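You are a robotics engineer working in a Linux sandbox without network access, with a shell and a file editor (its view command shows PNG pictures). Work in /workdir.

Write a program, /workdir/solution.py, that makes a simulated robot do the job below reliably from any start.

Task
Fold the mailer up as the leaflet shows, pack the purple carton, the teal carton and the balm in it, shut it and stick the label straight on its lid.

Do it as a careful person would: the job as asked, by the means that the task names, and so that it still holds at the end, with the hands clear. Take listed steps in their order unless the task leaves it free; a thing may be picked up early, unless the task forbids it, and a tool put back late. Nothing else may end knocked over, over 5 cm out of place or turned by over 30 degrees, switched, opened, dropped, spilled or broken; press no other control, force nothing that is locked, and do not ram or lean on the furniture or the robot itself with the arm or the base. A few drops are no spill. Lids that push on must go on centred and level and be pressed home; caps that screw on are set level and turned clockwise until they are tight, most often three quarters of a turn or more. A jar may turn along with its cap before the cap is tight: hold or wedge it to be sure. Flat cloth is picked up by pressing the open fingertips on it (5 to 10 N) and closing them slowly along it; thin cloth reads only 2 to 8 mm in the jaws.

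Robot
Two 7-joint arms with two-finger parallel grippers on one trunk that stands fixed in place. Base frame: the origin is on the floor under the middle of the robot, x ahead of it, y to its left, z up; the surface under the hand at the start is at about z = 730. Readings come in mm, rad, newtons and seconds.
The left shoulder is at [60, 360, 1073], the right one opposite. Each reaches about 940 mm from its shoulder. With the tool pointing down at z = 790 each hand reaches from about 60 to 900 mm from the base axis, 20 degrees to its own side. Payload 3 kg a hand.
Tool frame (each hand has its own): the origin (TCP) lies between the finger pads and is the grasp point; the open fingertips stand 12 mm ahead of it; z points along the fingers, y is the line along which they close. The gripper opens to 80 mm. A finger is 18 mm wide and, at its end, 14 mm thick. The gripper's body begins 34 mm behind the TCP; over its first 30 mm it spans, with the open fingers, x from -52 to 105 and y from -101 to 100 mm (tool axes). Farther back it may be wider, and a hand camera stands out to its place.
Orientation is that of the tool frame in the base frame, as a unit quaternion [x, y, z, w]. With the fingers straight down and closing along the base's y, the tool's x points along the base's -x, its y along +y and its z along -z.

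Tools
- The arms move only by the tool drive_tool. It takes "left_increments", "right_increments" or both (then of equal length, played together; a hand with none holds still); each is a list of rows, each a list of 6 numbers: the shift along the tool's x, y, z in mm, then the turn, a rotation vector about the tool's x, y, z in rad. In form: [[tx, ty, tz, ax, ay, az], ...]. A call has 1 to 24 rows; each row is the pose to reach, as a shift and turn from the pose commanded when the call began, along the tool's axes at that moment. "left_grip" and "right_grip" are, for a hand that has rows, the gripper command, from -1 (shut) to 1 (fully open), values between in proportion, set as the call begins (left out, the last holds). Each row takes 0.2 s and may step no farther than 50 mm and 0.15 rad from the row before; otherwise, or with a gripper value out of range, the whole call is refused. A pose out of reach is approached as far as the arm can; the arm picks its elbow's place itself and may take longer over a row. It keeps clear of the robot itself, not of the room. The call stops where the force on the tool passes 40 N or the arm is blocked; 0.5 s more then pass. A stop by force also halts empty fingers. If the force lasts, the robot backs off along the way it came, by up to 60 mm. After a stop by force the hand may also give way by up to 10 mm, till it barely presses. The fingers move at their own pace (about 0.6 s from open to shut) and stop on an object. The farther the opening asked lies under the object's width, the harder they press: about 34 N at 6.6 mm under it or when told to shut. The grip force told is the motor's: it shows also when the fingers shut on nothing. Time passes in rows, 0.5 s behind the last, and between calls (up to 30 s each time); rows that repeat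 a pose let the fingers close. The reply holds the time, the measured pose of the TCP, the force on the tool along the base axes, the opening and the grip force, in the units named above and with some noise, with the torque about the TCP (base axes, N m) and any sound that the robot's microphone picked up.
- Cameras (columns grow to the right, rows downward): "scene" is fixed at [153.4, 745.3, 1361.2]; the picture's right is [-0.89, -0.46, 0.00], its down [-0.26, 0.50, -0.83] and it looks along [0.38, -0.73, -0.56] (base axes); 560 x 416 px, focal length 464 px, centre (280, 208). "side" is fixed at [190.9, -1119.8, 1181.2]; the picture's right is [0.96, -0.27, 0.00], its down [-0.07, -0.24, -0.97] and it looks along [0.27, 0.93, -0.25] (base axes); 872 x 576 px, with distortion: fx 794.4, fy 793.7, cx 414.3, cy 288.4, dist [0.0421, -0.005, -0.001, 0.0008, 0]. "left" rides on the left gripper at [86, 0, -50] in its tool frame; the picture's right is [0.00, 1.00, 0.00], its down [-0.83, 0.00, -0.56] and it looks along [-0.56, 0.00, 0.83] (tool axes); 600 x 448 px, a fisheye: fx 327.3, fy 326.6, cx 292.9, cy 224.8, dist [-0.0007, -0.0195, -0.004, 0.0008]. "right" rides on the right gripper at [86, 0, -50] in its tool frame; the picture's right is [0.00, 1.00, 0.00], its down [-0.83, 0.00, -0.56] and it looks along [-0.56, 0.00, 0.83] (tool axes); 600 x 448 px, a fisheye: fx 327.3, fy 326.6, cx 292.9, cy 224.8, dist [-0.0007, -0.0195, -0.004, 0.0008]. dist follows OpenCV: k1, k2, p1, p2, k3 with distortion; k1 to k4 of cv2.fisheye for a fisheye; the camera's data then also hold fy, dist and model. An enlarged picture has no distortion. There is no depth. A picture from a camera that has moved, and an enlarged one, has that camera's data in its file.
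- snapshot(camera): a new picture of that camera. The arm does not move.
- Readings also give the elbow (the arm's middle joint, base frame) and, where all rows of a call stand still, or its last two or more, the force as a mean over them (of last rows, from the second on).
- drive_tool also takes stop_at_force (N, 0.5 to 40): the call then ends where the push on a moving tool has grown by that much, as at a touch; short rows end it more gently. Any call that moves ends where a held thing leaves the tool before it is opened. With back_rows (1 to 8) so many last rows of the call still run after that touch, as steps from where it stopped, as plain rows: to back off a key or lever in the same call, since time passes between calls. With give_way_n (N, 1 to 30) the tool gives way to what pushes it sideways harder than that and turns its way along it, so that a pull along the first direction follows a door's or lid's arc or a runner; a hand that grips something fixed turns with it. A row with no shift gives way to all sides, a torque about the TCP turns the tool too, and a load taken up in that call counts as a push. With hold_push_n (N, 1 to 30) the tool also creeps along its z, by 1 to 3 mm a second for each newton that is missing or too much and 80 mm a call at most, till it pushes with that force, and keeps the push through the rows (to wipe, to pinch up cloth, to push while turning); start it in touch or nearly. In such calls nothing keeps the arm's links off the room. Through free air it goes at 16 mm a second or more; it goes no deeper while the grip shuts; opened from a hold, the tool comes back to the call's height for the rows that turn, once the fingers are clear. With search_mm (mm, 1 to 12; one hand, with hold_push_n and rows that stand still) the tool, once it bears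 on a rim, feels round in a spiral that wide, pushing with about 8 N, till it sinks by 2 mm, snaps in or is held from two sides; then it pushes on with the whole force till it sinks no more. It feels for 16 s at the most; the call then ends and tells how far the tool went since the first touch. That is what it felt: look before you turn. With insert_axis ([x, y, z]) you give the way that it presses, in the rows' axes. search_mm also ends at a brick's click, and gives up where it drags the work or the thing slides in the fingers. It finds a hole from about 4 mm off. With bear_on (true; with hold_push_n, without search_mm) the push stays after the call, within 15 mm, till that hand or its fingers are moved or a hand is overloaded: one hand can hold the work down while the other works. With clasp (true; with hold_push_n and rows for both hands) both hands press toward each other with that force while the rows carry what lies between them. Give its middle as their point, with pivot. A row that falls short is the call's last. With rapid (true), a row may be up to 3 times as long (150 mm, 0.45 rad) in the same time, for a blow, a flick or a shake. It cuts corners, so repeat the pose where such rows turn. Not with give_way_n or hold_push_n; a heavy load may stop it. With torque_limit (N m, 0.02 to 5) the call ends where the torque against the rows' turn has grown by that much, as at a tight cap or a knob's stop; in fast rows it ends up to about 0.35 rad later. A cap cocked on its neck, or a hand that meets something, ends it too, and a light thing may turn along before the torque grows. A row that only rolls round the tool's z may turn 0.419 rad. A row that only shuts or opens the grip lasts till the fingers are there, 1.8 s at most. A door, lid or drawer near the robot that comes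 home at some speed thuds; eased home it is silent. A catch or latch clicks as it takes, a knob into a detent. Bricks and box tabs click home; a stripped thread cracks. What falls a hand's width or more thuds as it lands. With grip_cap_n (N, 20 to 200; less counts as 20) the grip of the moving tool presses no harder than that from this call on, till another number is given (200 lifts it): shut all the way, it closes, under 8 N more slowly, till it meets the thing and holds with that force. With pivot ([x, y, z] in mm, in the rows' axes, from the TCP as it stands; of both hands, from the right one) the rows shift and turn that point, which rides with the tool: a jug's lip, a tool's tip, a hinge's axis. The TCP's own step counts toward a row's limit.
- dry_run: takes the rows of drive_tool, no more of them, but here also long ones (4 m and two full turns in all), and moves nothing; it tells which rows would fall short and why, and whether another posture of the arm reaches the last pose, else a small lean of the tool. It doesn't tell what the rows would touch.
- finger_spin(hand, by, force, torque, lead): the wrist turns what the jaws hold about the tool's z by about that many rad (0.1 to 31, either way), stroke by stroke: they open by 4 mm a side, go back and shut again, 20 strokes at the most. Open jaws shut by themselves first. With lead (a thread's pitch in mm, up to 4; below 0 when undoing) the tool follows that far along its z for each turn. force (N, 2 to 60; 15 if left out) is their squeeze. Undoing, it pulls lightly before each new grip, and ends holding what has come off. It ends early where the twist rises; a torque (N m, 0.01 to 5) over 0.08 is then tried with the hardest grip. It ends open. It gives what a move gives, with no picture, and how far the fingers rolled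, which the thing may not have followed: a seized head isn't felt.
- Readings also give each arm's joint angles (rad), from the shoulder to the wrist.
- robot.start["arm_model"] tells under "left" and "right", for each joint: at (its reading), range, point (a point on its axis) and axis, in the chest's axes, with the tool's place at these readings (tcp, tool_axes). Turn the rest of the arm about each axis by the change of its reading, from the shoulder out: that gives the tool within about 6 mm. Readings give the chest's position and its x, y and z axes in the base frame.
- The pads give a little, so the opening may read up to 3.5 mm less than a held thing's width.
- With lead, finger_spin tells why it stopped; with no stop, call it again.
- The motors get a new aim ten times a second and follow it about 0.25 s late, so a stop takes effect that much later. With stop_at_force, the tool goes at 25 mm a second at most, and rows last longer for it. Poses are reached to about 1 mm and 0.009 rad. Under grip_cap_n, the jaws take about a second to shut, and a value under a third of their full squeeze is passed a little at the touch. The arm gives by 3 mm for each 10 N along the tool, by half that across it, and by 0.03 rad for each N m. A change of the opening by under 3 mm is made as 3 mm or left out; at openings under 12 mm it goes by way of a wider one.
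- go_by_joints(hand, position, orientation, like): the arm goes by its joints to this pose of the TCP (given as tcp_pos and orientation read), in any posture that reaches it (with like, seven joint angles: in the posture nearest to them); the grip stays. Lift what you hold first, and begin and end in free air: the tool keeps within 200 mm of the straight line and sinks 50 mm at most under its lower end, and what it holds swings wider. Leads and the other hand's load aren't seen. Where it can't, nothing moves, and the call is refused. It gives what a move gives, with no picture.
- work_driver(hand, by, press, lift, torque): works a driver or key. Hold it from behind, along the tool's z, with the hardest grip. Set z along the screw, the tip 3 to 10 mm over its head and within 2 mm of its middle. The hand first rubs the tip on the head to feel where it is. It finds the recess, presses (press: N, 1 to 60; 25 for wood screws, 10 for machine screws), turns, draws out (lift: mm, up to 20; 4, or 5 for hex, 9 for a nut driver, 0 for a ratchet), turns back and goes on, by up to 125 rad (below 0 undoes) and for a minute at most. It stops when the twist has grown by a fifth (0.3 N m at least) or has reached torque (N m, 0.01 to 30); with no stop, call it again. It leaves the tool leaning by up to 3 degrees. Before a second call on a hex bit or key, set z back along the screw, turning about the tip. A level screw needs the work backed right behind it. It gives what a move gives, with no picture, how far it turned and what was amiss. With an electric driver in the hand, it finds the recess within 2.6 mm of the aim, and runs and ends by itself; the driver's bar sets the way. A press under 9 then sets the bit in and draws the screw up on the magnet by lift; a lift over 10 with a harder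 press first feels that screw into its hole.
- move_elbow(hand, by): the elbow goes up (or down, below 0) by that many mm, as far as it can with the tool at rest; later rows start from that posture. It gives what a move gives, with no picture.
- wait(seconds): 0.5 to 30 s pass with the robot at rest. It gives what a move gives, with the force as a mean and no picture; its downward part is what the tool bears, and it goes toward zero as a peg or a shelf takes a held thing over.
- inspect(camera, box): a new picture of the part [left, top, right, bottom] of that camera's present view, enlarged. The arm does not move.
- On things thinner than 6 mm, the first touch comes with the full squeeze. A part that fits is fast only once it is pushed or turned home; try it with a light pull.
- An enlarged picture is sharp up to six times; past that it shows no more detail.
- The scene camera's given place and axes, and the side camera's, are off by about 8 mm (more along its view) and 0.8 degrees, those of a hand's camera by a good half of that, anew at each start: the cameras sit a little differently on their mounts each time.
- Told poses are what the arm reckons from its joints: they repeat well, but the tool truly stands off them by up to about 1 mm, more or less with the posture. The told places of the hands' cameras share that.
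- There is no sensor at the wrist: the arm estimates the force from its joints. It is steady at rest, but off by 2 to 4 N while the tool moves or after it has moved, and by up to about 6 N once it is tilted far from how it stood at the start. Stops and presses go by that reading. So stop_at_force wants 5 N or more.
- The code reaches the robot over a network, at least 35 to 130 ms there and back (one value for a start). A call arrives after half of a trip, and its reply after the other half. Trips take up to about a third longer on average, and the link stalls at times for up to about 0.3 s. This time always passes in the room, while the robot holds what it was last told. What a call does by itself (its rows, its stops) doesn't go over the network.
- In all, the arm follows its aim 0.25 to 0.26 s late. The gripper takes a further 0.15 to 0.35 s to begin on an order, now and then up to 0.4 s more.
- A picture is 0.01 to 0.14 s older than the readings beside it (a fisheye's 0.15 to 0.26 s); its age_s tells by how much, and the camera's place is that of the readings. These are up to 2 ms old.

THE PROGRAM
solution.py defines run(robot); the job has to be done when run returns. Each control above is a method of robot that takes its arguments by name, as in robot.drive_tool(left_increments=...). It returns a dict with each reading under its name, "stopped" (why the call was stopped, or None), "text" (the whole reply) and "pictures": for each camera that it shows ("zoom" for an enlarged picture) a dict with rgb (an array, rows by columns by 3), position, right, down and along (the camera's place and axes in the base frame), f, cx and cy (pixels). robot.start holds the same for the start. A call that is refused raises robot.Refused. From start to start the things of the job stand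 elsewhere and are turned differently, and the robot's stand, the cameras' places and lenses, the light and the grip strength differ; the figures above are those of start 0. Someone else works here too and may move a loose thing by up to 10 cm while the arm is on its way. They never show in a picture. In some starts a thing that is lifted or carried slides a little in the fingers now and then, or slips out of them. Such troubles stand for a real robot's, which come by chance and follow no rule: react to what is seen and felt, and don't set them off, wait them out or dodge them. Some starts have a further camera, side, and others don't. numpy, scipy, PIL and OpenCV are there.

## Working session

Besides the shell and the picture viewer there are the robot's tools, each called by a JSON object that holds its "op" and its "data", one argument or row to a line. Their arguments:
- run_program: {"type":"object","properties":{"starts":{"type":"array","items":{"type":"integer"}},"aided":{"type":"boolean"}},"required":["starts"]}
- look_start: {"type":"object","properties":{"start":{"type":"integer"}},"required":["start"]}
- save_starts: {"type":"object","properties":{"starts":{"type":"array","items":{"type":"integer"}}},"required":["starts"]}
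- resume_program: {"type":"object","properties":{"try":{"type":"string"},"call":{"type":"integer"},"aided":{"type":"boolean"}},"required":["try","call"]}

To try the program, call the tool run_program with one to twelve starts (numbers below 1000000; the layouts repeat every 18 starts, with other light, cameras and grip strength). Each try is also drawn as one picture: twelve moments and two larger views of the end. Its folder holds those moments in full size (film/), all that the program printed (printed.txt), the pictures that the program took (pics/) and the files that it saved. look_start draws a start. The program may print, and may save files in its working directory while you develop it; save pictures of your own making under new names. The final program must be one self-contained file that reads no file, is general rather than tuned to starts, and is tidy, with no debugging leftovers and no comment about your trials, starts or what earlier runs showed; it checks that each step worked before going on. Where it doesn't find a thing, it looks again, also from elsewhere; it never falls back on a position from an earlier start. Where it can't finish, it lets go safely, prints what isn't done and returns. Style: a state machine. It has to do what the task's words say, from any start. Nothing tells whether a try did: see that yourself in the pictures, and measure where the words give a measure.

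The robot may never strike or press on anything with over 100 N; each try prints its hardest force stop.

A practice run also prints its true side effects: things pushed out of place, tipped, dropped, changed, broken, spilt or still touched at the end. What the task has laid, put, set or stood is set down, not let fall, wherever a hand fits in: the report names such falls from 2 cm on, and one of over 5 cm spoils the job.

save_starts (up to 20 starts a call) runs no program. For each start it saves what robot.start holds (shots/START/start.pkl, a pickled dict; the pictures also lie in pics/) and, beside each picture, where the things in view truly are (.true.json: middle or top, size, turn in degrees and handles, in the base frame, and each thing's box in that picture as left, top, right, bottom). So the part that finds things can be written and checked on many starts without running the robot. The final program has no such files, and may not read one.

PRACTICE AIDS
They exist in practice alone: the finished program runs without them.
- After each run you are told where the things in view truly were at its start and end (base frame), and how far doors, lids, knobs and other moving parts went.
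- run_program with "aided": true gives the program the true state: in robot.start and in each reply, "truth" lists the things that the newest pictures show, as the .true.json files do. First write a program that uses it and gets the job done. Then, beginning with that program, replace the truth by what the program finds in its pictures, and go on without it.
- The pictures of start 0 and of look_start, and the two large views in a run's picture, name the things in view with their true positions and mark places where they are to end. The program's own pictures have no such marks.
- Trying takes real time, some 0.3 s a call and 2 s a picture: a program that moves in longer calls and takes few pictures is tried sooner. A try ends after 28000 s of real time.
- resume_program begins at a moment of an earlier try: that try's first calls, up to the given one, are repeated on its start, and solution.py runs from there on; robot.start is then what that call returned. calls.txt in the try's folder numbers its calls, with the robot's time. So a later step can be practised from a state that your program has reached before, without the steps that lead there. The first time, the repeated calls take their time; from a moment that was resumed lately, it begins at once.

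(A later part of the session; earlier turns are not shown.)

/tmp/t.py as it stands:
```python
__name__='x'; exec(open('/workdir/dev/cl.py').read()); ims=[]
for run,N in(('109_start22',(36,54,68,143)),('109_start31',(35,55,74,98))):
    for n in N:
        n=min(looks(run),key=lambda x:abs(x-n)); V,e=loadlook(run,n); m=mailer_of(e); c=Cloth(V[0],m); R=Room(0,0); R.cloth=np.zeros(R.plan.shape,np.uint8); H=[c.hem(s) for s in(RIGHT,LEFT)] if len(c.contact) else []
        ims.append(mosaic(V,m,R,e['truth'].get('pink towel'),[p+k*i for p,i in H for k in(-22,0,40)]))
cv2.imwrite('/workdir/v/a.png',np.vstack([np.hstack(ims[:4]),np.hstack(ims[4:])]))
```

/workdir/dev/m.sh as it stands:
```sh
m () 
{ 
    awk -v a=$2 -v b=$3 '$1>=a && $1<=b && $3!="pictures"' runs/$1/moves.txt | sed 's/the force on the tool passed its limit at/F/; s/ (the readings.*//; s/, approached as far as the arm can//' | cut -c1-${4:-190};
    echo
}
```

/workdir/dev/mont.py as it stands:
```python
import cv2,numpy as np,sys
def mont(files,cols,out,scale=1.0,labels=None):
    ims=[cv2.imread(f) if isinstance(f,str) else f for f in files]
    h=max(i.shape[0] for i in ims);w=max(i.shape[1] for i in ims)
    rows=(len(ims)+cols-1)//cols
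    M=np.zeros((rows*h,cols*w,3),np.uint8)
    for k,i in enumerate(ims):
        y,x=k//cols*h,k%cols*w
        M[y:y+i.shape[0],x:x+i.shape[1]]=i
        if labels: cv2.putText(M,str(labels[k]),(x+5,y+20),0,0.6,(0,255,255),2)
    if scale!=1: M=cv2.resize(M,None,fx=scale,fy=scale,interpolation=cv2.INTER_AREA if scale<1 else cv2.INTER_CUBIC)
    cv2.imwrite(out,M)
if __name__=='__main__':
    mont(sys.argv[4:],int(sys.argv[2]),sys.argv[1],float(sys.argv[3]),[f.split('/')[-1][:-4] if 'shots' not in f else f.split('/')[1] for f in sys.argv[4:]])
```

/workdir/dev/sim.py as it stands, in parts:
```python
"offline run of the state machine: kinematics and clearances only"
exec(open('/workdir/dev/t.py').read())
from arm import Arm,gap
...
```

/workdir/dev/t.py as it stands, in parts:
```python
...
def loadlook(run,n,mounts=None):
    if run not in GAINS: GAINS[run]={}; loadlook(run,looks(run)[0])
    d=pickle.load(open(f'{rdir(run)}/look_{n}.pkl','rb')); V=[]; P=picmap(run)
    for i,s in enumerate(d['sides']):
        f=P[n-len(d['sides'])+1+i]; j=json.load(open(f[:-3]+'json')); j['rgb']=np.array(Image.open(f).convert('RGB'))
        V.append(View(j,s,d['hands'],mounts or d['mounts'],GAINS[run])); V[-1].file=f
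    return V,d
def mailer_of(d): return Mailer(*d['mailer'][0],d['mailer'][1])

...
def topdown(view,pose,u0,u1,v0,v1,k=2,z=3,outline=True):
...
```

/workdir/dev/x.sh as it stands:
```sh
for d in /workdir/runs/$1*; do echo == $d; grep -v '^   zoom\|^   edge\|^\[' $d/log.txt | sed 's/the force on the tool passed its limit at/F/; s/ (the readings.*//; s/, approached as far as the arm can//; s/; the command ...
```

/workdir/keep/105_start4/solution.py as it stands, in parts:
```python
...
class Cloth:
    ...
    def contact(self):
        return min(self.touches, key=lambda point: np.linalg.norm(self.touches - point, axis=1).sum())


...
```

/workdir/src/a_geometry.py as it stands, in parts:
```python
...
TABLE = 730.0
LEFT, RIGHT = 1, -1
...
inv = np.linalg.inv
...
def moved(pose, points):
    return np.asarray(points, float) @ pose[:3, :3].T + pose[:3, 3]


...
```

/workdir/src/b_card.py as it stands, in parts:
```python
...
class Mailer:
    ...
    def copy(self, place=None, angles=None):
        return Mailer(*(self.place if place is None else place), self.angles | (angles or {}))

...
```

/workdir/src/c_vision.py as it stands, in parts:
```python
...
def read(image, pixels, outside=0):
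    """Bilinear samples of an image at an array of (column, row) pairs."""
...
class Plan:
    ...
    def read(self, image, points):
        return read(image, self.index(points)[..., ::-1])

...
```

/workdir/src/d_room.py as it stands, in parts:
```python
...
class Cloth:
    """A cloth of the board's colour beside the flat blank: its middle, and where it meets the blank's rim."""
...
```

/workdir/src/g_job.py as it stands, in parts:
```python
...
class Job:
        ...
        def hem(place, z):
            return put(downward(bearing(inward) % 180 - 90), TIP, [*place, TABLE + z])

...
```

```bash
cd /workdir; for n in 22 29 31; do echo == $n; grep -v '^   edge' runs/112_start$n/log.txt | sed 's/the force on the tool passed its limit at/F/; s/ (the readings.*//; s/, approached as far as the arm can//; s/; the commanded pose.*//; s/\.0\b//g' | cut -c1-150 | head -${H:-48}; done
```

```text
== 22
[0 0s/0] survey
[16 15s/21] free_blank
   cloth 19 20 [541.6 534.5] [511, 535, 754]
   see 32 [430.7 152.6 107.9] s0.90 d0.3 err[0.7 -0.4 -0.1]
[32 36s/61] unhook_cloth 0
   cloth 35 18 [534.2 502.9] [506, 506, 749]
   ! 45 unhook_cloth 239 stopped in row 11 (left hand): the force on the tool changed by as much as was asked
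   see 51 [439.4 159.1 112.6] s0.89 d0.3 err[0.4 -0.9 -0.4]
[51 66s/136] unhook_cloth 1
   cloth 54 22 [534.3 497.5] [508, 505, 747]
   see 71 [437.2 155.4 111.2] s0.92 d0.3 err[0.2 -0.6 0.2]
[71 109s/265] slide_to_edge
   see 83 [435.2 152.6 81] s0.94 d0.3 err[0.2 -0.4 -0]
   see 96 [413 161.5 48.7] s0.84 d0.3 err[0 -0.5 -0.3]
   see 109 [395.7 177.4 19.1] s0.82 d0.3 err[0.7 -0.6 0.1]
   see 122 [359.5 180.7 1.8] s0.80 d0.3 err[0.5 -0.3 -0.2]
[122 180s/453] fold_front
   see 139 [359.2 180.5 2.6] s0.79 d0.4 err[1.2 -0.5 -0.4] F=86
[139 212s/510] make_room lid fold_wings
   see 152 [460 169.2 0.2] s0.82 d0.3 err[-0 -0.8 0.2]
[152 230s/551] fold_wings
   see 160 [459.9 169.3 0.2] s0.82 d0.3 err[-0.1 -0.7 0.2]
   see 169 [460.6 177.4 0.4] s0.81 d0.3 err[0.6 -0.6 -0.6] TILT1
   shot 171
fold_wings: a wing does not rise
   see 175 [460.6 177.7 0.4] s0.82 d0.4 err[0.6 -0.3 -0.6] TILT1
[175 261s/627] fold_wings
   see 183 [460.3 177.3 0.4] s0.82 d0.4 err[0.3 -0.7 -0.6] TILT1
   see 192 [459.5 186.2 0.5] s0.80 d0.3 err[0.5 -0.8 -0.5] rw=-4
   shot 194
fold_wings: a wing does not rise
   see 200 [459.4 185.9 0.5] s0.81 d0.3 err[0.4 -1.1 -0.5]
[200 294s/692] fold_wings
   see 208 [459.4 186 0.5] s0.80 d0.3 err[0.4 -1 -0.5]
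   see 217 [458.1 193.4 0.6] s0.80 d0.4 err[0.1 -0.6 -0.4] rw=-5
   shot 219
fold_wings: a wing does not rise
   see 224 [458.1 193.2 0.6] s0.80 d0.3 err[0.1 -0.8 -0.4]
[224 327s/755] fold_wings
   see 232 [458 193.3 0.6] s0.81 d0.3 err[0 -0.7 -0.4]
   see 241 [456.1 201.8 0.5] s0.79 d0.3 err[0.1 -1.2 -0.5] rw=-6
   shot 243
fold_wings: a wing does not rise
   see 249 [456.2 201.7 0.5] s0.79 d0.3 err[0.2 -1.3 -0.5]
[249 362s/818] fold_wings
   see 259 [456.1 201.5 0.5] s0.80 d0.3 err[0.1 -1.5 -0.5]
   see 269 [453.4 210.9 0.4] s0.80 d0.3 err[0.4 -1.1 -0.6] rw=-7
   shot 271
== 29
[0 0s/0] survey
[16 15s/19] free_blank
   cloth 19 30 [534.6 485.9] [509, 485, 753]
   see 32 [436.6 128.4 -7.5] s0.90 d0.4 err[-1.4 -0.6 0.5]
[32 38s/62] unhook_cloth 0
   cloth 35 29 [528.6 440.8] [505, 441, 748]
   ! 45 unhook_cloth 239 stopped in row 13 (left hand): the force on the tool changed by as much as was asked
   see 51 [440.9 130.1 -7.5] s0.89 d0.4 err[-1.1 0.1 0.5] TILT1
[51 69s/140] unhook_cloth 1
   cloth 54 23 [533.3 445] [513, 438, 748]
   ! 64 unhook_cloth 239 stopped in row 12 (left hand): the force on the tool changed by as much as was asked
   see 70 [457 143.3 1.5] s0.91 d0.3 err[-1 -0.7 0.5]
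[70 100s/250] unhook_cloth 2
   cloth 73 24 [524.3 449.2] [505, 441, 748]
   see 81 [457.1 143.4 1.5] s0.89 d0.3 err[-0.9 -0.6 0.5]
   ! 88 unhook_cloth 239 stopped in row 8 (left hand): the force on the tool changed by as much as was asked
   see 95 [456.9 138.1 2.5] s0.89 d0.3 err[-1.1 0.1 0.5]
[95 138s/354] unhook_cloth 3
   cloth 98 24 [520 446.5] [503, 439, 747]
[98 143s/358] slide_to_edge
   see 111 [360.1 135.5 -0.9] s0.88 d0.3 err[-0.9 -0.5 0.1]
[111 162s/394] fold_front
   see 128 [358.9 136.9 -0.7] s0.88 d0.4 err[-1.1 -0.1 0.3] F=86
[128 191s/446] make_room lid fold_wings
   see 142 [449 129.5 -0] s0.89 d0.3 err[-1 -0.5 -0]
[142 209s/482] fold_wings
   see 154 [448.5 129.5 -0.1] s0.90 d0.4 err[-1.5 -0.5 -0.1] lw=8 rw=8
   see 168 [447.4 128.4 0] s0.89 d0.4 err[-1.6 -0.6 0] lw=95 rw=96
[168 248s/557] fold_back
   see 186 [446.9 127.6 -0.1] s0.90 d0.4 err[-1.1 -0.4 -0.1] B=21 L=-28
   see 205 [445.2 127 0.2] s0.86 d0.4 err[-0.8 -0 0.2] B=72 L=-89
[205 315s/701] make_room sides fold_ears -1
   see 219 [474.3 144.7 0.3] s0.85 d0.4 err[-0.7 -0.3 0.3]
[219 330s/729] fold_ears -1
   ! 226 fold_ears 402 stopped in row 5 (left hand): F 44 N
   ! 227 fold_ears 402 stopped in row 6 (left hand): F 53 N
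   shot 229
fold_ears: the arm was stopped: stopped in row 6 (left hand): F 53 N
   see 235 [472.9 143.6 0.8] s0.86 d0.4 err[-1.1 -0.4 -0.2]
[235 348s/786] fold_ears -1
   ! 242 fold_ears 402 stopped in row 5 (left hand): F 41 N
   ! 243 fold_ears 402 stopped in row 6 (left hand): F 45 N
   shot 245
fold_ears: the arm was stopped: stopped in row 6 (left hand): F 45 N
   see 253 [471.5 143.2 1.4] s0.85 d0.4 err[-1.5 0.2 0.4]
[253 368s/841] fold_ears -1
   ! 260 fold_ears 402 stopped in row 5 (left hand): F 41 N
   ! 270 twist_ear 428 stopped in row 3 (left hand): F 41 N
== 31
[0 0s/0] survey
[16 14s/20] free_blank
   cloth 19 15 [578.5 528.2] [559, 535, 753]
   see 32 [403.3 198 -16] s0.94 d0.3 err[-0.7 -0 0]
[32 34s/56] unhook_cloth 0
   cloth 35 8 [569.7 512.7] [552, 525, 750]
   ! 45 unhook_cloth 239 stopped in row 8 (right hand): F 40 N
   see 52 [409.3 204.2 -15.9] s0.94 d0.3 err[-0.7 0.2 0.1]
[52 62s/127] unhook_cloth 1
   cloth 55 13 [570.3 510.8] [552, 522, 749]
   ! 65 unhook_cloth 239 stopped in row 8 (left hand): the force on the tool changed by as much as was asked
   see 72 [413.4 208.4 -14.5] s0.92 d0.3 err[-0.6 -0.6 -0.5]
[72 90s/195] unhook_cloth 2
   cloth 75 14 [572.6 509.1] [553, 519, 748]
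   ! 85 unhook_cloth 239 stopped in row 16 (left hand): the force on the tool changed by as much as was asked
   see 92 [433.2 239.7 -1.1] s0.96 d0.3 err[0.2 -0.3 -0.1]
[92 122s/296] unhook_cloth 3
   cloth 95 8 [572.8 520.8] [550, 529, 750]
[95 127s/300] slide_to_edge
   see 108 [408.1 174.2 -0.4] s0.96 d0.4 err[-0.9 0.2 -0.4]
[108 144s/340] fold_front
   see 126 [406.8 174.7 0.5] s0.93 d0.4 err[-0.2 -0.3 0.5] F=85 rfe=0/-11
[126 175s/388] make_room lid fold_wings
   see 140 [464.4 180 0.2] s0.91 d0.4 err[-0.6 0 0.2] rfe=-0/-11
[140 192s/414] fold_wings
   see 152 [464.4 179.8 0.3] s0.93 d0.4 err[-0.6 -0.2 0.3] lw=8 rw=8
   see 165 [454.5 218.6 8.1] s0.92 d0.4 err[-0.5 -0.4 0.1] lw=95/75 rw=46
   shot 167
fold_wings: a wing does not stand
   see 172 [454.3 219 8.2] s0.89 d0.3 err[-0.7 -0 0.2]
[172 235s/486] fold_wings
   see 186 [446 255.7 15.7] s0.76 d0.4 err[0 -1.3 -0.3] lw=-1/76 rw=62
   shot 188
fold_wings: a wing does not stand
   see 194 [446 256 15.8] s0.73 d0.4 err[-0 -1 -0.2] lw=-1/76
[194 264s/540] fold_wings
   ! 195 fold_wings 341 right hand out of reach: row 13 (row 13: the arm is stretched; short by 15 mm and 0.07 rad)
   shot 197
fold_wings: a pose is out of reach
   see 202 [446 256 15.8] s0.79 d0.4 err[-0 -1 -0.2] lw=-1/76
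[202 274s/552] fold_wings
   ! 203 fold_wings 341 right hand out of reach: row 13 (row 13: the arm is stretched; short by 15 mm and 0.07 rad)
   shot 205
fold_wings: a pose is out of reach
   see 211 [446 256.1 15.8] s0.80 d0.4 err[0 -0.9 -0.2] lw=-1/76
[211 286s/565] fold_wings
   ! 212 fold_wings 341 right hand out of reach: row 13 (row 13: the arm is stretched; short by 15 mm and 0.07 rad)
   shot 214
```

View /workdir/runs/112_start22/film.png

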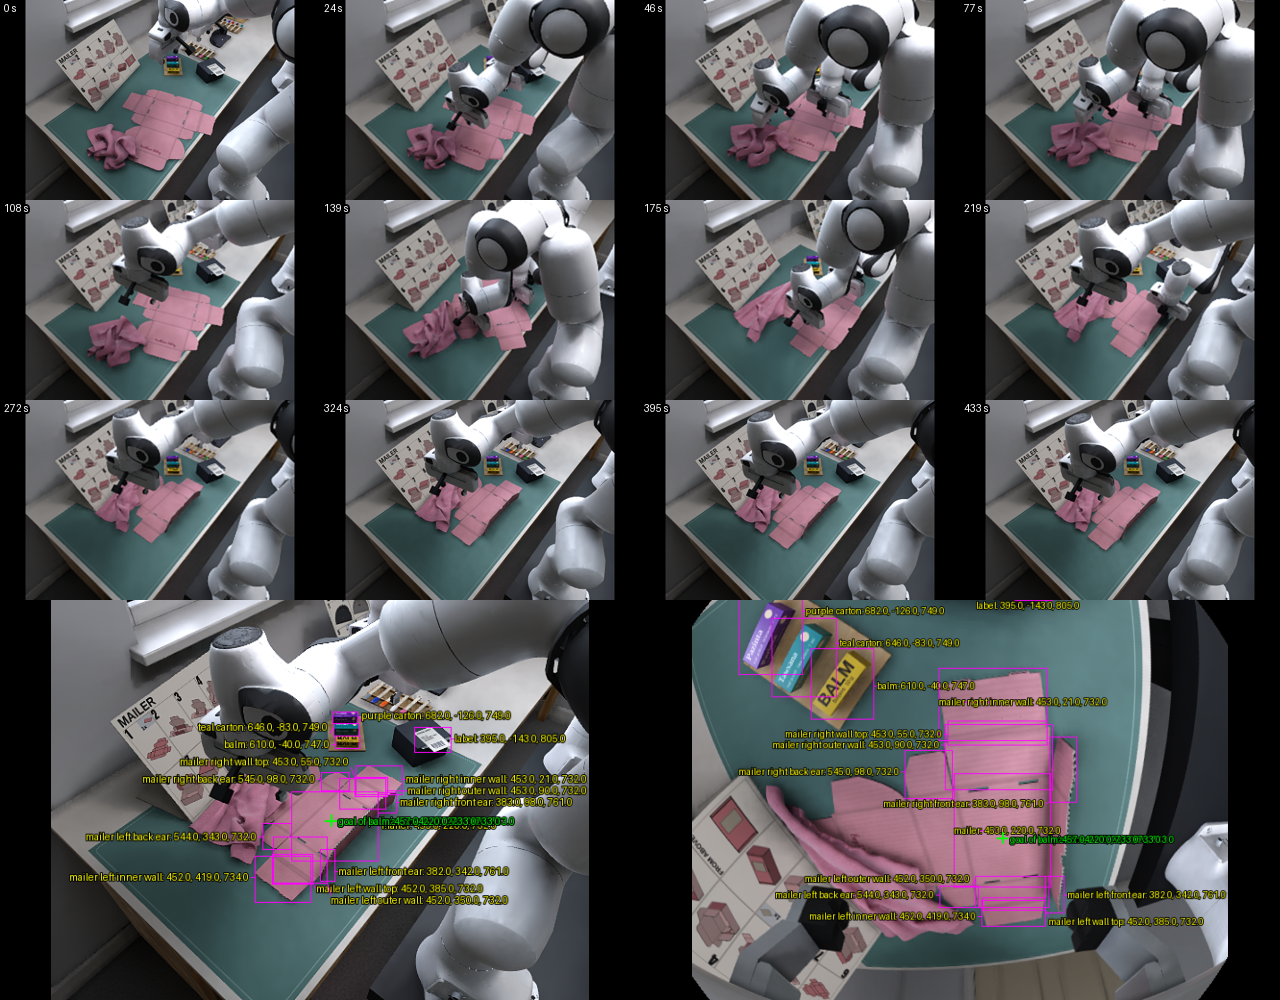

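```bash
cd /workdir && . dev/m.sh; m 112_start29 36 48; m 112_start29 59 66;  m 112_start22 40 47; m 112_start22 59 68; m 112_start31 40 47; m 112_start31 60 66; grep -v pictures runs/108_start11/moves.txt | cut -c1-150 | tail -22; grep -n "def exp" -A32 runs/108_start11/solution.py | cut -c1-260
```

```text
36 47 unhook_cloth 233  L[81 217 90] F[0 1 -3] w50.0 R[-88 44 97] F[1 1 0] w0.0
40 50 unhook_cloth 234  L[81 217 20] F[1 0 -2] w50.0 R[-88 44 28] F[1 1 1] w0.0
41 51 unhook_cloth 235  L[82 218 4] F[-2 2 7] w50.0
42 53 unhook_cloth 236  L[82 218 4] F[-2 3 7] w3.5
43 54 unhook_cloth 237  R[-87 45 14] F[1 1 0] w0.0
44 55 unhook_cloth 237  R[-88 44 6] F[-1 2 12] w0.0
45 60 unhook_cloth 239  L[78 273 62] F[-1 -1 -2] w2.8 stopped in row 13 (left hand): the force on the tool changed by as much as was asked; the commanded pose now lies on the row's line, as 
46 62 unhook_cloth 243  L[78 273 63] F[-1 3 -1] w49.3
47 64 unhook_cloth 244  L[78 274 153] F[-1 2 -2] w49.3 R[-88 44 95] F[1 0 -1] w0.0
48 68 withdraw 103  L[15 199 260] F[0 3 -3] w79.4 R[66 -197 265] F[0 2 0] w80.1

59 80 unhook_cloth 234  L[66 241 21] F[0 1 0] w49.3 R[-67 43 27] F[1 0 1] w0.0
60 82 unhook_cloth 235  L[66 242 8] F[-5 0 17] w50.0
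61 84 unhook_cloth 236  L[67 243 8] F[-3 2 15] w7.0
62 85 unhook_cloth 237  R[-67 42 13] F[1 2 0] w0.0
63 86 unhook_cloth 237  R[-68 42 6] F[0 3 11] w0.0
64 91 unhook_cloth 239  L[35 271 57] F[0 2 -2] w6.3 stopped in row 12 (left hand): the force on the tool changed by as much as was asked; the commanded pose now lies on the row's line, as fa
65 93 unhook_cloth 243  L[35 270 58] F[-1 1 0] w50.0
66 94 unhook_cloth 244  L[34 270 148] F[-1 2 -2] w50.0 R[-67 44 96] F[0 1 -1] w0.0

40 48 unhook_cloth 234  L[206 -158 19] F[-1 1 2] w49.7 R[124 59 27] F[-1 1 1] w0.0
41 50 unhook_cloth 235  L[206 -158 3] F[0 3 9] w49.7
42 51 unhook_cloth 236  L[205 -159 4] F[-1 1 10] w3.7
43 52 unhook_cloth 237  R[124 59 13] F[0 1 1] w0.0
44 54 unhook_cloth 237  R[124 59 5] F[1 -2 7] w0.0
45 58 unhook_cloth 239  L[251 -169 58] F[-1 2 0] w2.9 stopped in row 11 (left hand): the force on the tool changed by as much as was asked; the commanded pose now lies on the row's line, as 
46 60 unhook_cloth 243  L[251 -169 57] F[-1 1 0] w50.6
47 62 unhook_cloth 244  L[251 -168 147] F[0 1 0] w50.6 R[125 59 97] F[0 0 1] w0.0

59 79 unhook_cloth 234  L[174 -154 20] F[-2 2 0] w49.9 R[131 65 27] F[0 0 1] w0.0
60 80 unhook_cloth 235  L[174 -154 4] F[0 3 9] w49.9
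61 86 unhook_cloth 236  L[173 -156 4] F[-1 1 10] w3.5
62 87 unhook_cloth 237  R[131 64 12] F[-1 1 -1] w0.0
63 88 unhook_cloth 237  R[131 64 5] F[0 0 12] w0.0
64 96 unhook_cloth 239  L[232 -253 79] F[1 3 -1] w3.3
65 97 unhook_cloth 242  L[223 -240 44] F[-1 1 1] w3.3
66 103 unhook_cloth 243  L[223 -240 44] F[-1 1 2] w50.2
67 105 unhook_cloth 244  L[224 -240 135] F[0 1 0] w50.2 R[130 66 90] F[-1 0 -2] w0.0
68 108 withdraw 103  L[215 -100 259] F[-2 2 0] w80.1 R[-156 54 260] F[0 1 0] w79.6

40 45 unhook_cloth 234  L[61 246 19] F[-1 0 1] w50.0 R[-57 46 27] F[0 0 1] w0.0
41 46 unhook_cloth 235  L[61 247 3] F[-2 -1 8] w50.0
42 48 unhook_cloth 236  L[62 247 4] F[-2 2 9] w5.0
43 49 unhook_cloth 237  R[-56 46 14] F[2 -1 3] w0.0
44 50 unhook_cloth 237  R[-57 45 6] F[-1 1 12] w0.0
45 53 unhook_cloth 239  L[50 264 44] F[-1 0 0] w4.0 stopped in row 8 (right hand): F 40 N
46 54 unhook_cloth 243  L[50 264 44] F[-1 1 1] w49.7
47 56 unhook_cloth 244  L[49 263 134] F[0 -1 0] w49.7 R[-56 46 96] F[1 1 1] w0.0

60 73 unhook_cloth 234  L[67 241 20] F[-2 0 1] w49.7 R[-66 47 28] F[1 1 1] w0.0
61 75 unhook_cloth 235  L[68 242 4] F[-4 -1 7] w49.7
62 76 unhook_cloth 236  L[69 242 3] F[-1 1 6] w4.7
63 77 unhook_cloth 237  R[-66 47 13] F[1 1 1] w0.0
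64 78 unhook_cloth 237  R[-65 47 6] F[0 1 11] w0.0
65 82 unhook_cloth 239  L[61 261 44] F[-2 -1 -1] w4.3 stopped in row 8 (left hand): the force on the tool changed by as much as was asked; the commanded pose now lies on the row's line, as f
66 83 unhook_cloth 243  L[61 261 45] F[-1 0 0] w50.0

1 63  0  L[60 309 70] F[-1 -1 1] w2.9
2 65  0  L[49 330 79] F[0 -2 1] w2.9
3 66  0  L[39 350 89] F[-2 -3 0] w2.9
4 68  0  L[29 370 100] F[0 -2 0] w2.9
5 69  0  L[29 400 109] F[0 -1 0] w2.9
1192:    def expect(self, angles, *choices):
1193-        self.mailer = self.mailer.copy(angles=angles)
1194-        self.unsure += choices
1195-
1196-    # ------------------------------------------------------------------------------- states
1197-
1198-    def survey(self):
1199-        """Finds the blank, the table's edge and the label, and calibrates the hand cameras."""
1200-        arms, views = self.arms, []
1201-        for x, y, yaw, lean, z in ((400, 185, 0, 14, 360), (520, 200, 80, 0, 290)):
1202-            arms.both(lambda s: frame([x, 90 + s * y, TABLE + z], downward(-yaw * s, lean)), 80)
1203-            views += self.pictures()
1204-        for s in HAND:
1205-            self.mounts[s][:] = 0
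1206-        self.mailer = Fit(views, find_blank(views), calibrate=True).mailer
1207-        x, y = moved(self.mailer.pose, [40, 0, 0])[:2]
1208-        for dx, dy, yaw, z in ((-50, 150, 50, 180), (70, 210, 0, 290)):
1209-            arms.both(lambda s: frame([max(440, x + dx), min(y, 220) + s * dy, TABLE + z], downward(-yaw * s)))
1210-            views += self.pictures()
1211-        fit = Fit(views, self.mailer, calibrate=True, reaches=(10, 7, 5, 3, 3, 2, 2))
1212-        self.require(fit.share > 0.6, "the blank is not found")
1213-        edge = find_table_edge(views)
1214-        self.require(edge, "the table's edge is not found")
1215-        label = find_label(views, Plan(edge, 900, -500, 700, 4))
1216-        self.require(label is not None, "the label is not found")
1217-        self.mailer, self.room = fit.mailer, Room(edge, label)
1218-        self.room.update(views, self.mailer)
1219-        return ("free_blank",)
1220-
1221-    def free_blank(self):
1222-        """Slides the blank away from a cloth that touches it."""
1223-        if self.room.snag(self.mailer).any():
1224-            self.drag([self.room.way_out(self.mailer)])
--
1925:def exp(s):
1926-    A=s.arms; s.mailer=Mailer(454.7,157.3,-7.4); M=s.M0=s.mailer.pose; c=moved(M,[30,220,10])
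1927-    def left(u,v,z,yaw=0): return M@put(downward(yaw),TIP,[u,v,z])
1928-    A.aim[LEFT]=left(70,290,60)
1929-    for p in((60,310,70),(50,330,80),(40,350,90),(30,370,100),(30,400,110)):
1930-        A.go(LEFT,left(*p),step=8,retries=0); f=A.force(LEFT); print('  z',p,f,A.force(RIGHT),A.width(LEFT))
1931-        if np.linalg.norm(f[:2])>7: break
1932-    zoom(s,'left',c+[0,20,20],80); tw(s,'lifted'); zoom(s,'scene',c,160); zoom(s,'side',c,160)
1933-Dev.exp=exp
```

```bash
cd /workdir && cat > dev/hk.py <<'E'
exec(open('/workdir/dev/t.py').read())
ims=[]
for a in sys.argv[1:]:
    run,n=a.split(':'); n=int(n); V,d=loadlook(run,n); m=mailer_of(d); v=V[0]; c=Cloth(v,m)
    k=1.5; mid=moved(inv(m.pose),[*c.contact.mean(0),TABLE]) if len(c.contact) else moved(inv(m.pose),[*c.middle,TABLE])
    u0,u1,v0,v1=mid[0]-140,mid[0]+140,mid[1]-140,mid[1]+140
    im=topdown(v,m.pose,u0,u1,v0,v1,k)[:420,:420].copy()
    px=lambda p:(lambda q:(int((v1-q[1])*k),int((u1-q[0])*k)))(moved(inv(m.pose),[*p,TABLE]))
    for p in c.contact: cv2.circle(im,px(p),1,(0,255,255),-1)
    if len(c.contact):
        for s,col in((RIGHT,(0,255,0)),(LEFT,(255,0,0))):
            p,w=c.hem(s); cv2.arrowedLine(im,px(p),px(p+25*w),col,1)
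    cv2.putText(im,a,(5,14),0,.45,(255,255,255)); ims.append(im)
while len(ims)%3: ims.append(ims[0]*0)
cv2.imwrite('/workdir/v/a.png',np.vstack([np.hstack(ims[i:i+3]) for i in range(0,len(ims),3)]))
E
python dev/hk.py 112_start22:19 112_start29:19 112_start31:19 112_start22:35 112_start29:35 112_start31:35
```

```text
(no output)
```

View /workdir/v/a.png

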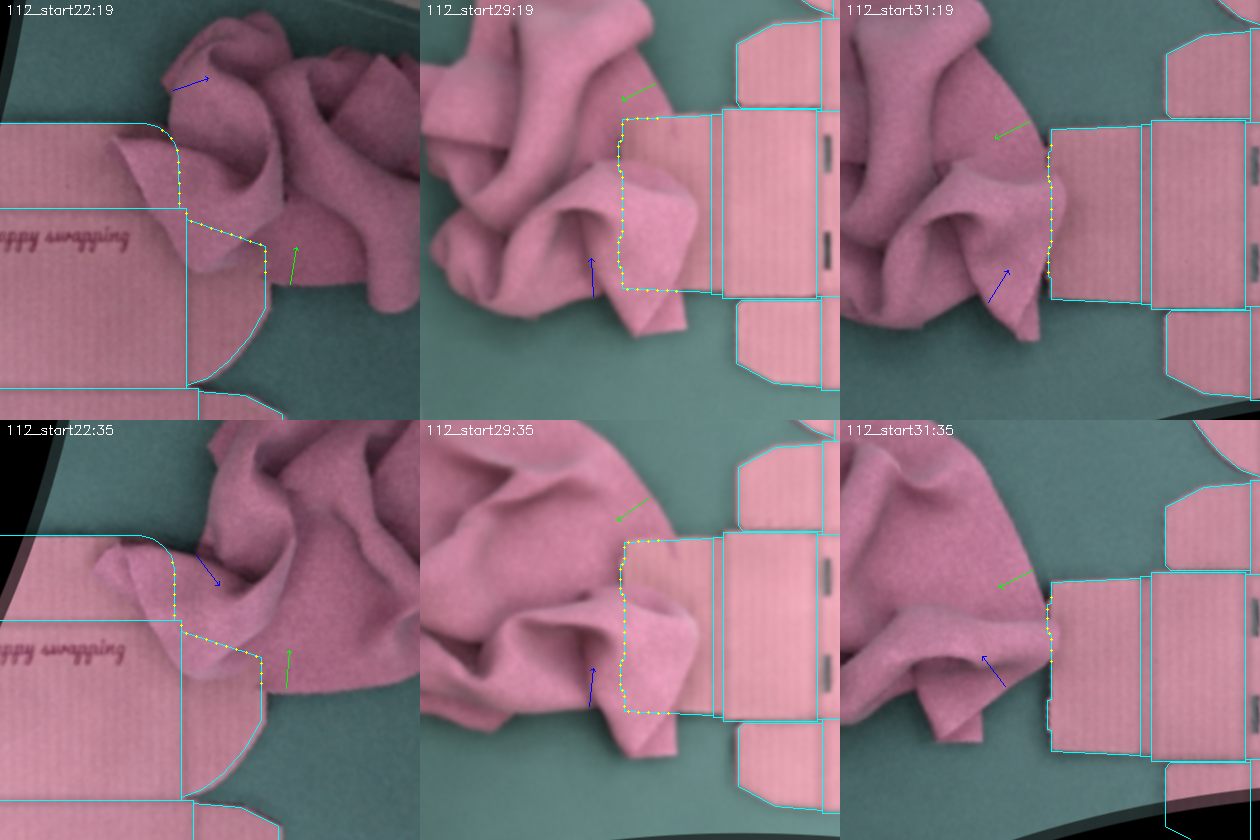

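```bash
cd /workdir && grep -v pictures runs/107_start11/moves.txt | cut -c1-130 | tail -22; grep -n "^def exp" -A16 runs/107_start11/solution.py | cut -c1-260; grep -n "^def exp" -A22 runs/105_start13/solution.py | cut -c1-260; grep -v pictures runs/105_start13/moves.txt | cut -c1-130 | tail -32
```

```text
1 44  0  L[74 207 90] F[-2 -1 1] w50.0 R[8 20 94] F[-1 0 -1] w79.9
2 46  0  L[74 207 20] F[0 0 0] w50.0
3 48  0  L[74 208 4] F[-2 0 10] w49.7
4 49  0  L[75 209 4] F[-1 3 12] w2.9
5 50  0  L[73 207 14] F[0 -1 1] w2.9
9 51  0  R[9 20 9] F[0 1 1] w79.9
10 53  0  R[9 20 3] F[0 -2 7] w79.9
11 54  0  L[72 212 30] F[0 -1 0] w2.9
12 55  0  L[69 221 42] F[-2 -2 -2] w2.9
15 57  0  L[69 236 50] F[-2 0 0] w2.9
16 58  0  L[69 252 55] F[-2 -1 0] w2.9
19 60  0  L[70 266 60] F[-2 -1 1] w2.9
20 61  0  L[69 289 60] F[-1 -1 1] w2.9
1925:def exp(s):
1926-    A=s.arms; s.mailer=Mailer(454.7,157.3,-7.4); M=s.M0=s.mailer.pose; c=moved(M,[50,210,10])
1927-    def left(u,v,z,yaw=0): return M@put(downward(yaw),TIP,[u,v,z])
1928-    hold=M@put(downward(90),TIP,[10,20,CARD])
1929-    A.move({LEFT:A.over(LEFT,left(74,208,90)),RIGHT:A.over(RIGHT,up(hold,90))},{LEFT:50,RIGHT:80})
1930-    A.go(LEFT,left(74,208,20),step=15); A.go(LEFT,left(74,208,0),step=4); A.grip(LEFT,0); A.go(LEFT,left(74,208,14)); tw(s,'pinched'); zoom(s,'left',c,70)
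1931-    A.press(RIGHT,hold,5)
1932-    for p in((72,212,30),(70,222,42),(70,237,50),(70,252,55),(70,267,60),(70,290,60)):
1933-        A.go(LEFT,left(*p),step=6,retries=0); f=A.force(LEFT); print('  z',p,f,A.force(RIGHT),A.width(LEFT))
1934-        if p[1] in(222,252): zoom(s,'left',c+[0,10,20],70)
1935-        if np.linalg.norm(f[:2])>8: break
1936-    zoom(s,'right',c,80); zoom(s,'left',c+[0,20,20],80); tw(s,'lifted'); zoom(s,'scene',c,130)
1937-Dev.exp=exp
1929:def exp(s):
1930-    s.survey(); A=s.arms; home=s.room.plan.points[s.room.cloth>0].mean(0); c=lookc(s,home); home0=c.middle
1931-    b=home0-c.contact; b/=np.linalg.norm(b)
1932-    s.drag([s.mailer.place-[0,60,0]]); s.observe(); c=lookc(s,home); M=s.M0=s.mailer.pose
1933-    if not len(c.touches): return
1934-    k=c.contact; bearing=math.degrees(math.atan2(*(k-moved(M,[40,0,0])[:2])[::-1])); bearing={4:55}.get(layout(s),s.mailer.place[2]+90)
1935-    B=on_table(*k,bearing-90)
1936-    def left(out,z,lean=17): return B@put(downward(-90,0,lean),TIP,[0,out,z])
1937-    hold=B@put(downward(90,0,-22),[9,0,12],[0,-47,CARD])
1938-    A.move({LEFT:A.over(LEFT,left(25,90)),RIGHT:A.over(RIGHT,drawn_back(hold,120))},{LEFT:80,RIGHT:30}); zoom(s,'left',[*k,TABLE],70); zoom(s,'right',[*k,TABLE],70)
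1939-    A.go(LEFT,left(26,8),step=8); A.grip(LEFT,0); A.go(LEFT,left(32,16)); tw(s,'pinched')
1940-    A.go(RIGHT,drawn_back(hold,20),step=15); A.go(RIGHT,up(hold,-2),step=4); tw(s,'held'); zoom(s,'right',[*k,TABLE],70)
1941-    for out,z in((28,40),(20,60),(14,80),(10,100),(10,120),(10,140),(10,170)):
1942-        A.go(LEFT,left(out+z*.3-10,z),step=6,retries=0); f=A.force(LEFT); print('  z',z,f,A.force(RIGHT),A.width(LEFT))
1943-        if np.linalg.norm(f)>24: break
1944-    zoom(s,'right',[*k,TABLE+20],80); tw(s,'lifted'); zoom(s,'scene',[*k,TABLE+40],130)
1945-Dev.exp=exp
1 2 survey 178  L[397 275 1078] F[-1 2 0] w80.1 R[397 -95 1078] F[-1 0 1] w80.1
5 6 survey 178  L[520 290 1008] F[0 1 1] w80.1 R[520 -111 1008] F[-2 1 2] w80.1
9 11 survey 185  L[-50 128 168] F[0 1 2] w80.1 R[35 -160 169] F[-2 1 1] w80.1
13 15 survey 185  L[48 221 278] F[-1 -1 0] w80.1 R[166 -180 277] F[-2 0 1] w80.1
   rect [374.0 -162.4 7.0] 0.94
   rect [374.0 -162.4 7.5] 0.97
17 19  0  L[25 232 318] F[-1 0 2] w80.1
20 24 drag 253  L[-6 124 90] F[-2 -1 2] w40.0 R[65 -124 90] F[-1 0 1] w40.0
24 27 drag 254  L[-6 125 10] F[0 -1 1] w40.0 R[65 -124 10] F[-1 0 1] w40.0
25 28 drag 255  L[-6 124 3] F[-6 0 14] w40.0 R[65 -124 3] F[-3 -3 11] w39.8
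26 30 drag 256  L[6 87 3] F[-2 1 2] w39.8 R[76 -161 3] F[-1 0 2] w40.0 stopped in row 7 (left hand): the force on the tool passed 
27 32 drag 256  L[9 77 3] F[-3 7 11] w40.0 R[80 -172 3] F[-4 4 9] w40.0
28 33 drag 256  L[10 70 3] F[-5 7 11] w40.0 R[83 -180 3] F[-4 6 11] w40.0
29 34 drag 258  L[-6 126 60] F[-1 1 -2] w40.0 R[66 -125 60] F[1 1 0] w40.0
30 37 withdraw 99  L[-16 192 260] F[-1 0 0] w80.1 R[97 -191 259] F[-1 0 1] w80.1
31 38 withdraw 102  L[-16 192 260] F[-2 1 1] w80.1 q[-0.09, -0.26, 0.09, 2.54, 0.03, 0.85, -1.42]
35 43  0  L[17 283 318] F[1 1 0] w80.1
38 49  0  L[18 252 90] F[-1 2 1] w80.1 R[18 145 117] F[1 1 1] w29.4
43 52  0  L[18 253 8] F[-2 2 4] w80.1
44 56  0  L[18 253 8] F[0 0 3] w6.4
45 57  0  L[18 259 16] F[-1 -3 0] w6.4
47 59  0  R[18 182 25] F[1 0 2] w29.4
48 61  0  R[18 190 8] F[0 0 6] w29.4
52 63  0  L[17 257 39] F[1 -1 -6] w6.4
53 64  0  L[18 255 60] F[-2 1 -6] w6.4
54 66  0  L[18 254 80] F[0 -3 -8] w6.4
55 68  0  L[17 254 97] F[-1 -5 -12] w5.3
56 69  0  L[19 264 119] F[-3 1 3] w5.0 stopped in row 4 (right hand): the force on the tool passed its limit at 53 N (the readings
59 71 release 42  L[18 263 119] F[-1 2 2] w30.2
60 72 release 46  L[18 278 188] F[0 2 -1] w30.2
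61 74 release 42  R[18 189 7] F[0 -1 5] w37.5
62 76 release 46  R[19 172 189] F[1 1 0] w37.5
```

```bash
cd /workdir && ls -d runs/10[0-6]*; for r in runs/10[0-6]*13; do echo == $r; grep -n "^def exp" -A16 $r/solution.py | cut -d- -f2- | cut -c1-230 | grep -i -B9 -A5 "yaw\|twist" | head -${N:-0}; done; grep -n "^def exp" -A16 runs/106_start13/solution.py | cut -c1-230; sh dev/x.sh 106 170
```

```text
runs/100_start11
runs/101_start11
runs/101_start13
runs/101_start4
runs/102_start11
runs/103_start11
runs/104_start11
runs/105_start11
runs/105_start13
runs/105_start4
runs/106_start11
== runs/101_start13
== runs/105_start13
== /workdir/runs/106_start11
  z 95 [-2.5 -1.1 -3.9] [0.6 1.6 6.2] 9.4
  z 110 [-3.5 4.2 -8.2] [2.1 -3.4 11.7] 9.4
  z 125 [-6.2 13.3 -15.7] [5.9 -13.3 19.2] 9.4
  z 140 [-7.4 15.5 -19.3] [6.9 -15.4 23.8] 9.4
  z 150 [-3.9 13.6 -25.4] [5.5 -13.8 28.7] 9.4
   lifted 8 mailer [-17.6 44.8 5] -20 3 towel [527, 421, 802] [ -5  12 -25] [  7 -12  28] w 9.4 [0.48, -0.24, -0.07] 262
   wiggled 14 mailer [-56.4 72 5] -37 3 towel [523, 413, 805] [ -5   3 -16] [ 2  0 26] w 9 [0.27, -0.26, 0.21] 321
   towel [[519, 460, 767]] [[523, 413, 805]]
END [16 75s/324]grep: runs/106_start13/solution.py: No such file or directory
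```

```bash
cd /workdir && grep -n "^def exp" -A18 runs/101_start13/solution.py | cut -c1-250; sh dev/x.sh 101_start13 170; sh dev/x.sh 105_start13 170 | tail -8; . dev/m.sh; m 109_start31 83 92
```

```text
1900:def exp(s):
1901-    s.survey(); A=s.arms; M=s.M0=s.mailer.pose; L=layout(s); tw(s,'start'); home=s.robot.tr['pink towel']['centre']
1902-    c=moved(M,[*{13:(20,248),11:(24,248),4:(248,-122)}[L],0])
1903-    def hand(z,yaw,p=c): return put(downward(yaw),TIP,[*p[:2],TABLE+z])
1904-    hold=hand(CARD,90,c-[20,270,0])
1905-    A.move({LEFT:A.over(LEFT,hand(70,-105)),RIGHT:A.over(RIGHT,up(hold,60))},80)
1906-    A.press(RIGHT,hold,5)
1907-    A.go(LEFT,hand(5,-105),step=8); A.grip(LEFT,0); A.go(LEFT,hand(8,-105)); tw(s,'pinched')
1908-    for yaws in((-60,-10),(40,85),(130,175)):
1909-        A.go(LEFT,[hand(8,y) for y in yaws],retries=4); tw(s,f'twist {yaws[-1]}')
1910-        if yaws[-1]>0: zoom(s,'left',c,80)
1911-    zoom(s,'scene',c,160)
1912-    A.go(RIGHT,up(hold,40))
1913-    A.go(LEFT,hand(40,175),step=6); tw(s,'lift');  zoom(s,'left',c+[0,0,20],80)
1914-    A.go(LEFT,hand(40,175,home),step=10); tw(s,'carried');  zoom(s,'scene',c,160)
1915-    A.go(LEFT,[hand(40,y,home) for y in(90,0,-90)],turn=0.14); tw(s,'unwound')
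1916-    A.go(LEFT,hand(20,-90,home)); A.grip(LEFT,60); A.go(LEFT,hand(200,-90,home)); tw(s,'left'); zoom(s,'scene',c,160)
1917-Dev.exp=exp
== /workdir/runs/101_start13
   start 17 mailer [-1 0.5 2] -16 0 towel [558, 535, 753] [-3  0  0] [0 0 1] w 80.1 [-0.05, -0.37, -0.1] 22
   pinched 24 mailer [-1 0.5 1] -16 0 towel [567, 530, 751] [0 0 5] [-1 -1 10] w 6.4 [0.11, 0.01, -0.09] 60
   twist -10 26 mailer [0.5 6.1 1] -17 0 towel [558, 526, 750] [-2 -2  7] [0 1 9] w 6.4 [-0.18, -0.08, -0.36] 99
   twist 85 28 mailer [10.9 13.3 1] -15 0 towel [539, 508, 752] [-3  6  8] [-1  0  9] w 6.2 [-0.06, -0.14, -0.52] 137
   twist 175 32 mailer [10.9 13.3 1] -15 0 towel [522, 473, 751] [-2  2 11] [-1  0 10] w 6.2 [-0.14, 0.11, -0.42] 182
   lift 39 mailer [10.9 13.3 2] -15 0 towel [523, 468, 762] [-4 -1  1] [-1  0  0] w 6.2 [0.03, -0.47, -0.23] 221
   carried 43 mailer [10.9 13.3 2] -15 0 towel [544, 514, 758] [ 0  0 -1] [-1  0  0] w 6.2 [0, 0.09, -0.19] 244
   unwound 48 mailer [10.9 13.3 2] -15 0 towel [533, 542, 755] [ 0  1 -1] [-1  0  0] w 5 [-0.16, -0.01, 0.12] 311
   left 52 mailer [10.9 13.3 2] -15 0 towel [533, 542, 755] [-1  0  1] [-1  0  0] w 59.6 [-0.13, -0.03, -0.03] 332
   towel [] [[533, 542, 755]]
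END [56 55s/334]
  z 80 [-1.1 -2.9 -8.1] [0.8 2.8 11.6] 6.4
  z 100 [-2 -4.7 -11.9] [0.4 5.2 16] 5.3
   ! 56  0 stopped in row 4 (right hand): F 53 N
   shot 58
exp: the arm was stopped: stopped in row 4 (right hand): F 53 N
Not done: exp, and the steps after it.
   towel [] [[559, 508, 751]]
END [64 76s/306]
83 114 confirm 154  L[-21 266 91] F[-1 0 0] w49.7 R[-105 67 95] F[-1 0 2] w79.9
84 116 unhook_cloth 230  L[-22 266 21] F[-2 -1 0] w49.7 R[-105 67 25] F[-1 1 2] w79.9
85 118 unhook_cloth 231  L[-21 267 8] F[-6 -2 17] w49.7
86 120 unhook_cloth 232  L[-18 266 8] F[-1 -4 18] w11.9
87 120 unhook_cloth 233  R[-104 67 12] F[1 1 2] w79.9
88 122 unhook_cloth 233  R[-104 67 5] F[0 0 11] w79.9
89 129 unhook_cloth 235  L[62 317 82] F[-2 -1 0] w8.6 stopped in row 18 (right hand): F 40 N
90 131 unhook_cloth 239  L[61 317 81] F[-2 0 0] w50.4
91 133 unhook_cloth 240  L[61 317 171] F[-1 1 0] w50.4 R[-102 68 95] F[0 1 0] w79.9
92 137 withdraw 99  L[-12 193 259] F[-2 -1 -1] w79.9 R[93 -194 259] F[-1 0 1] w79.9
```

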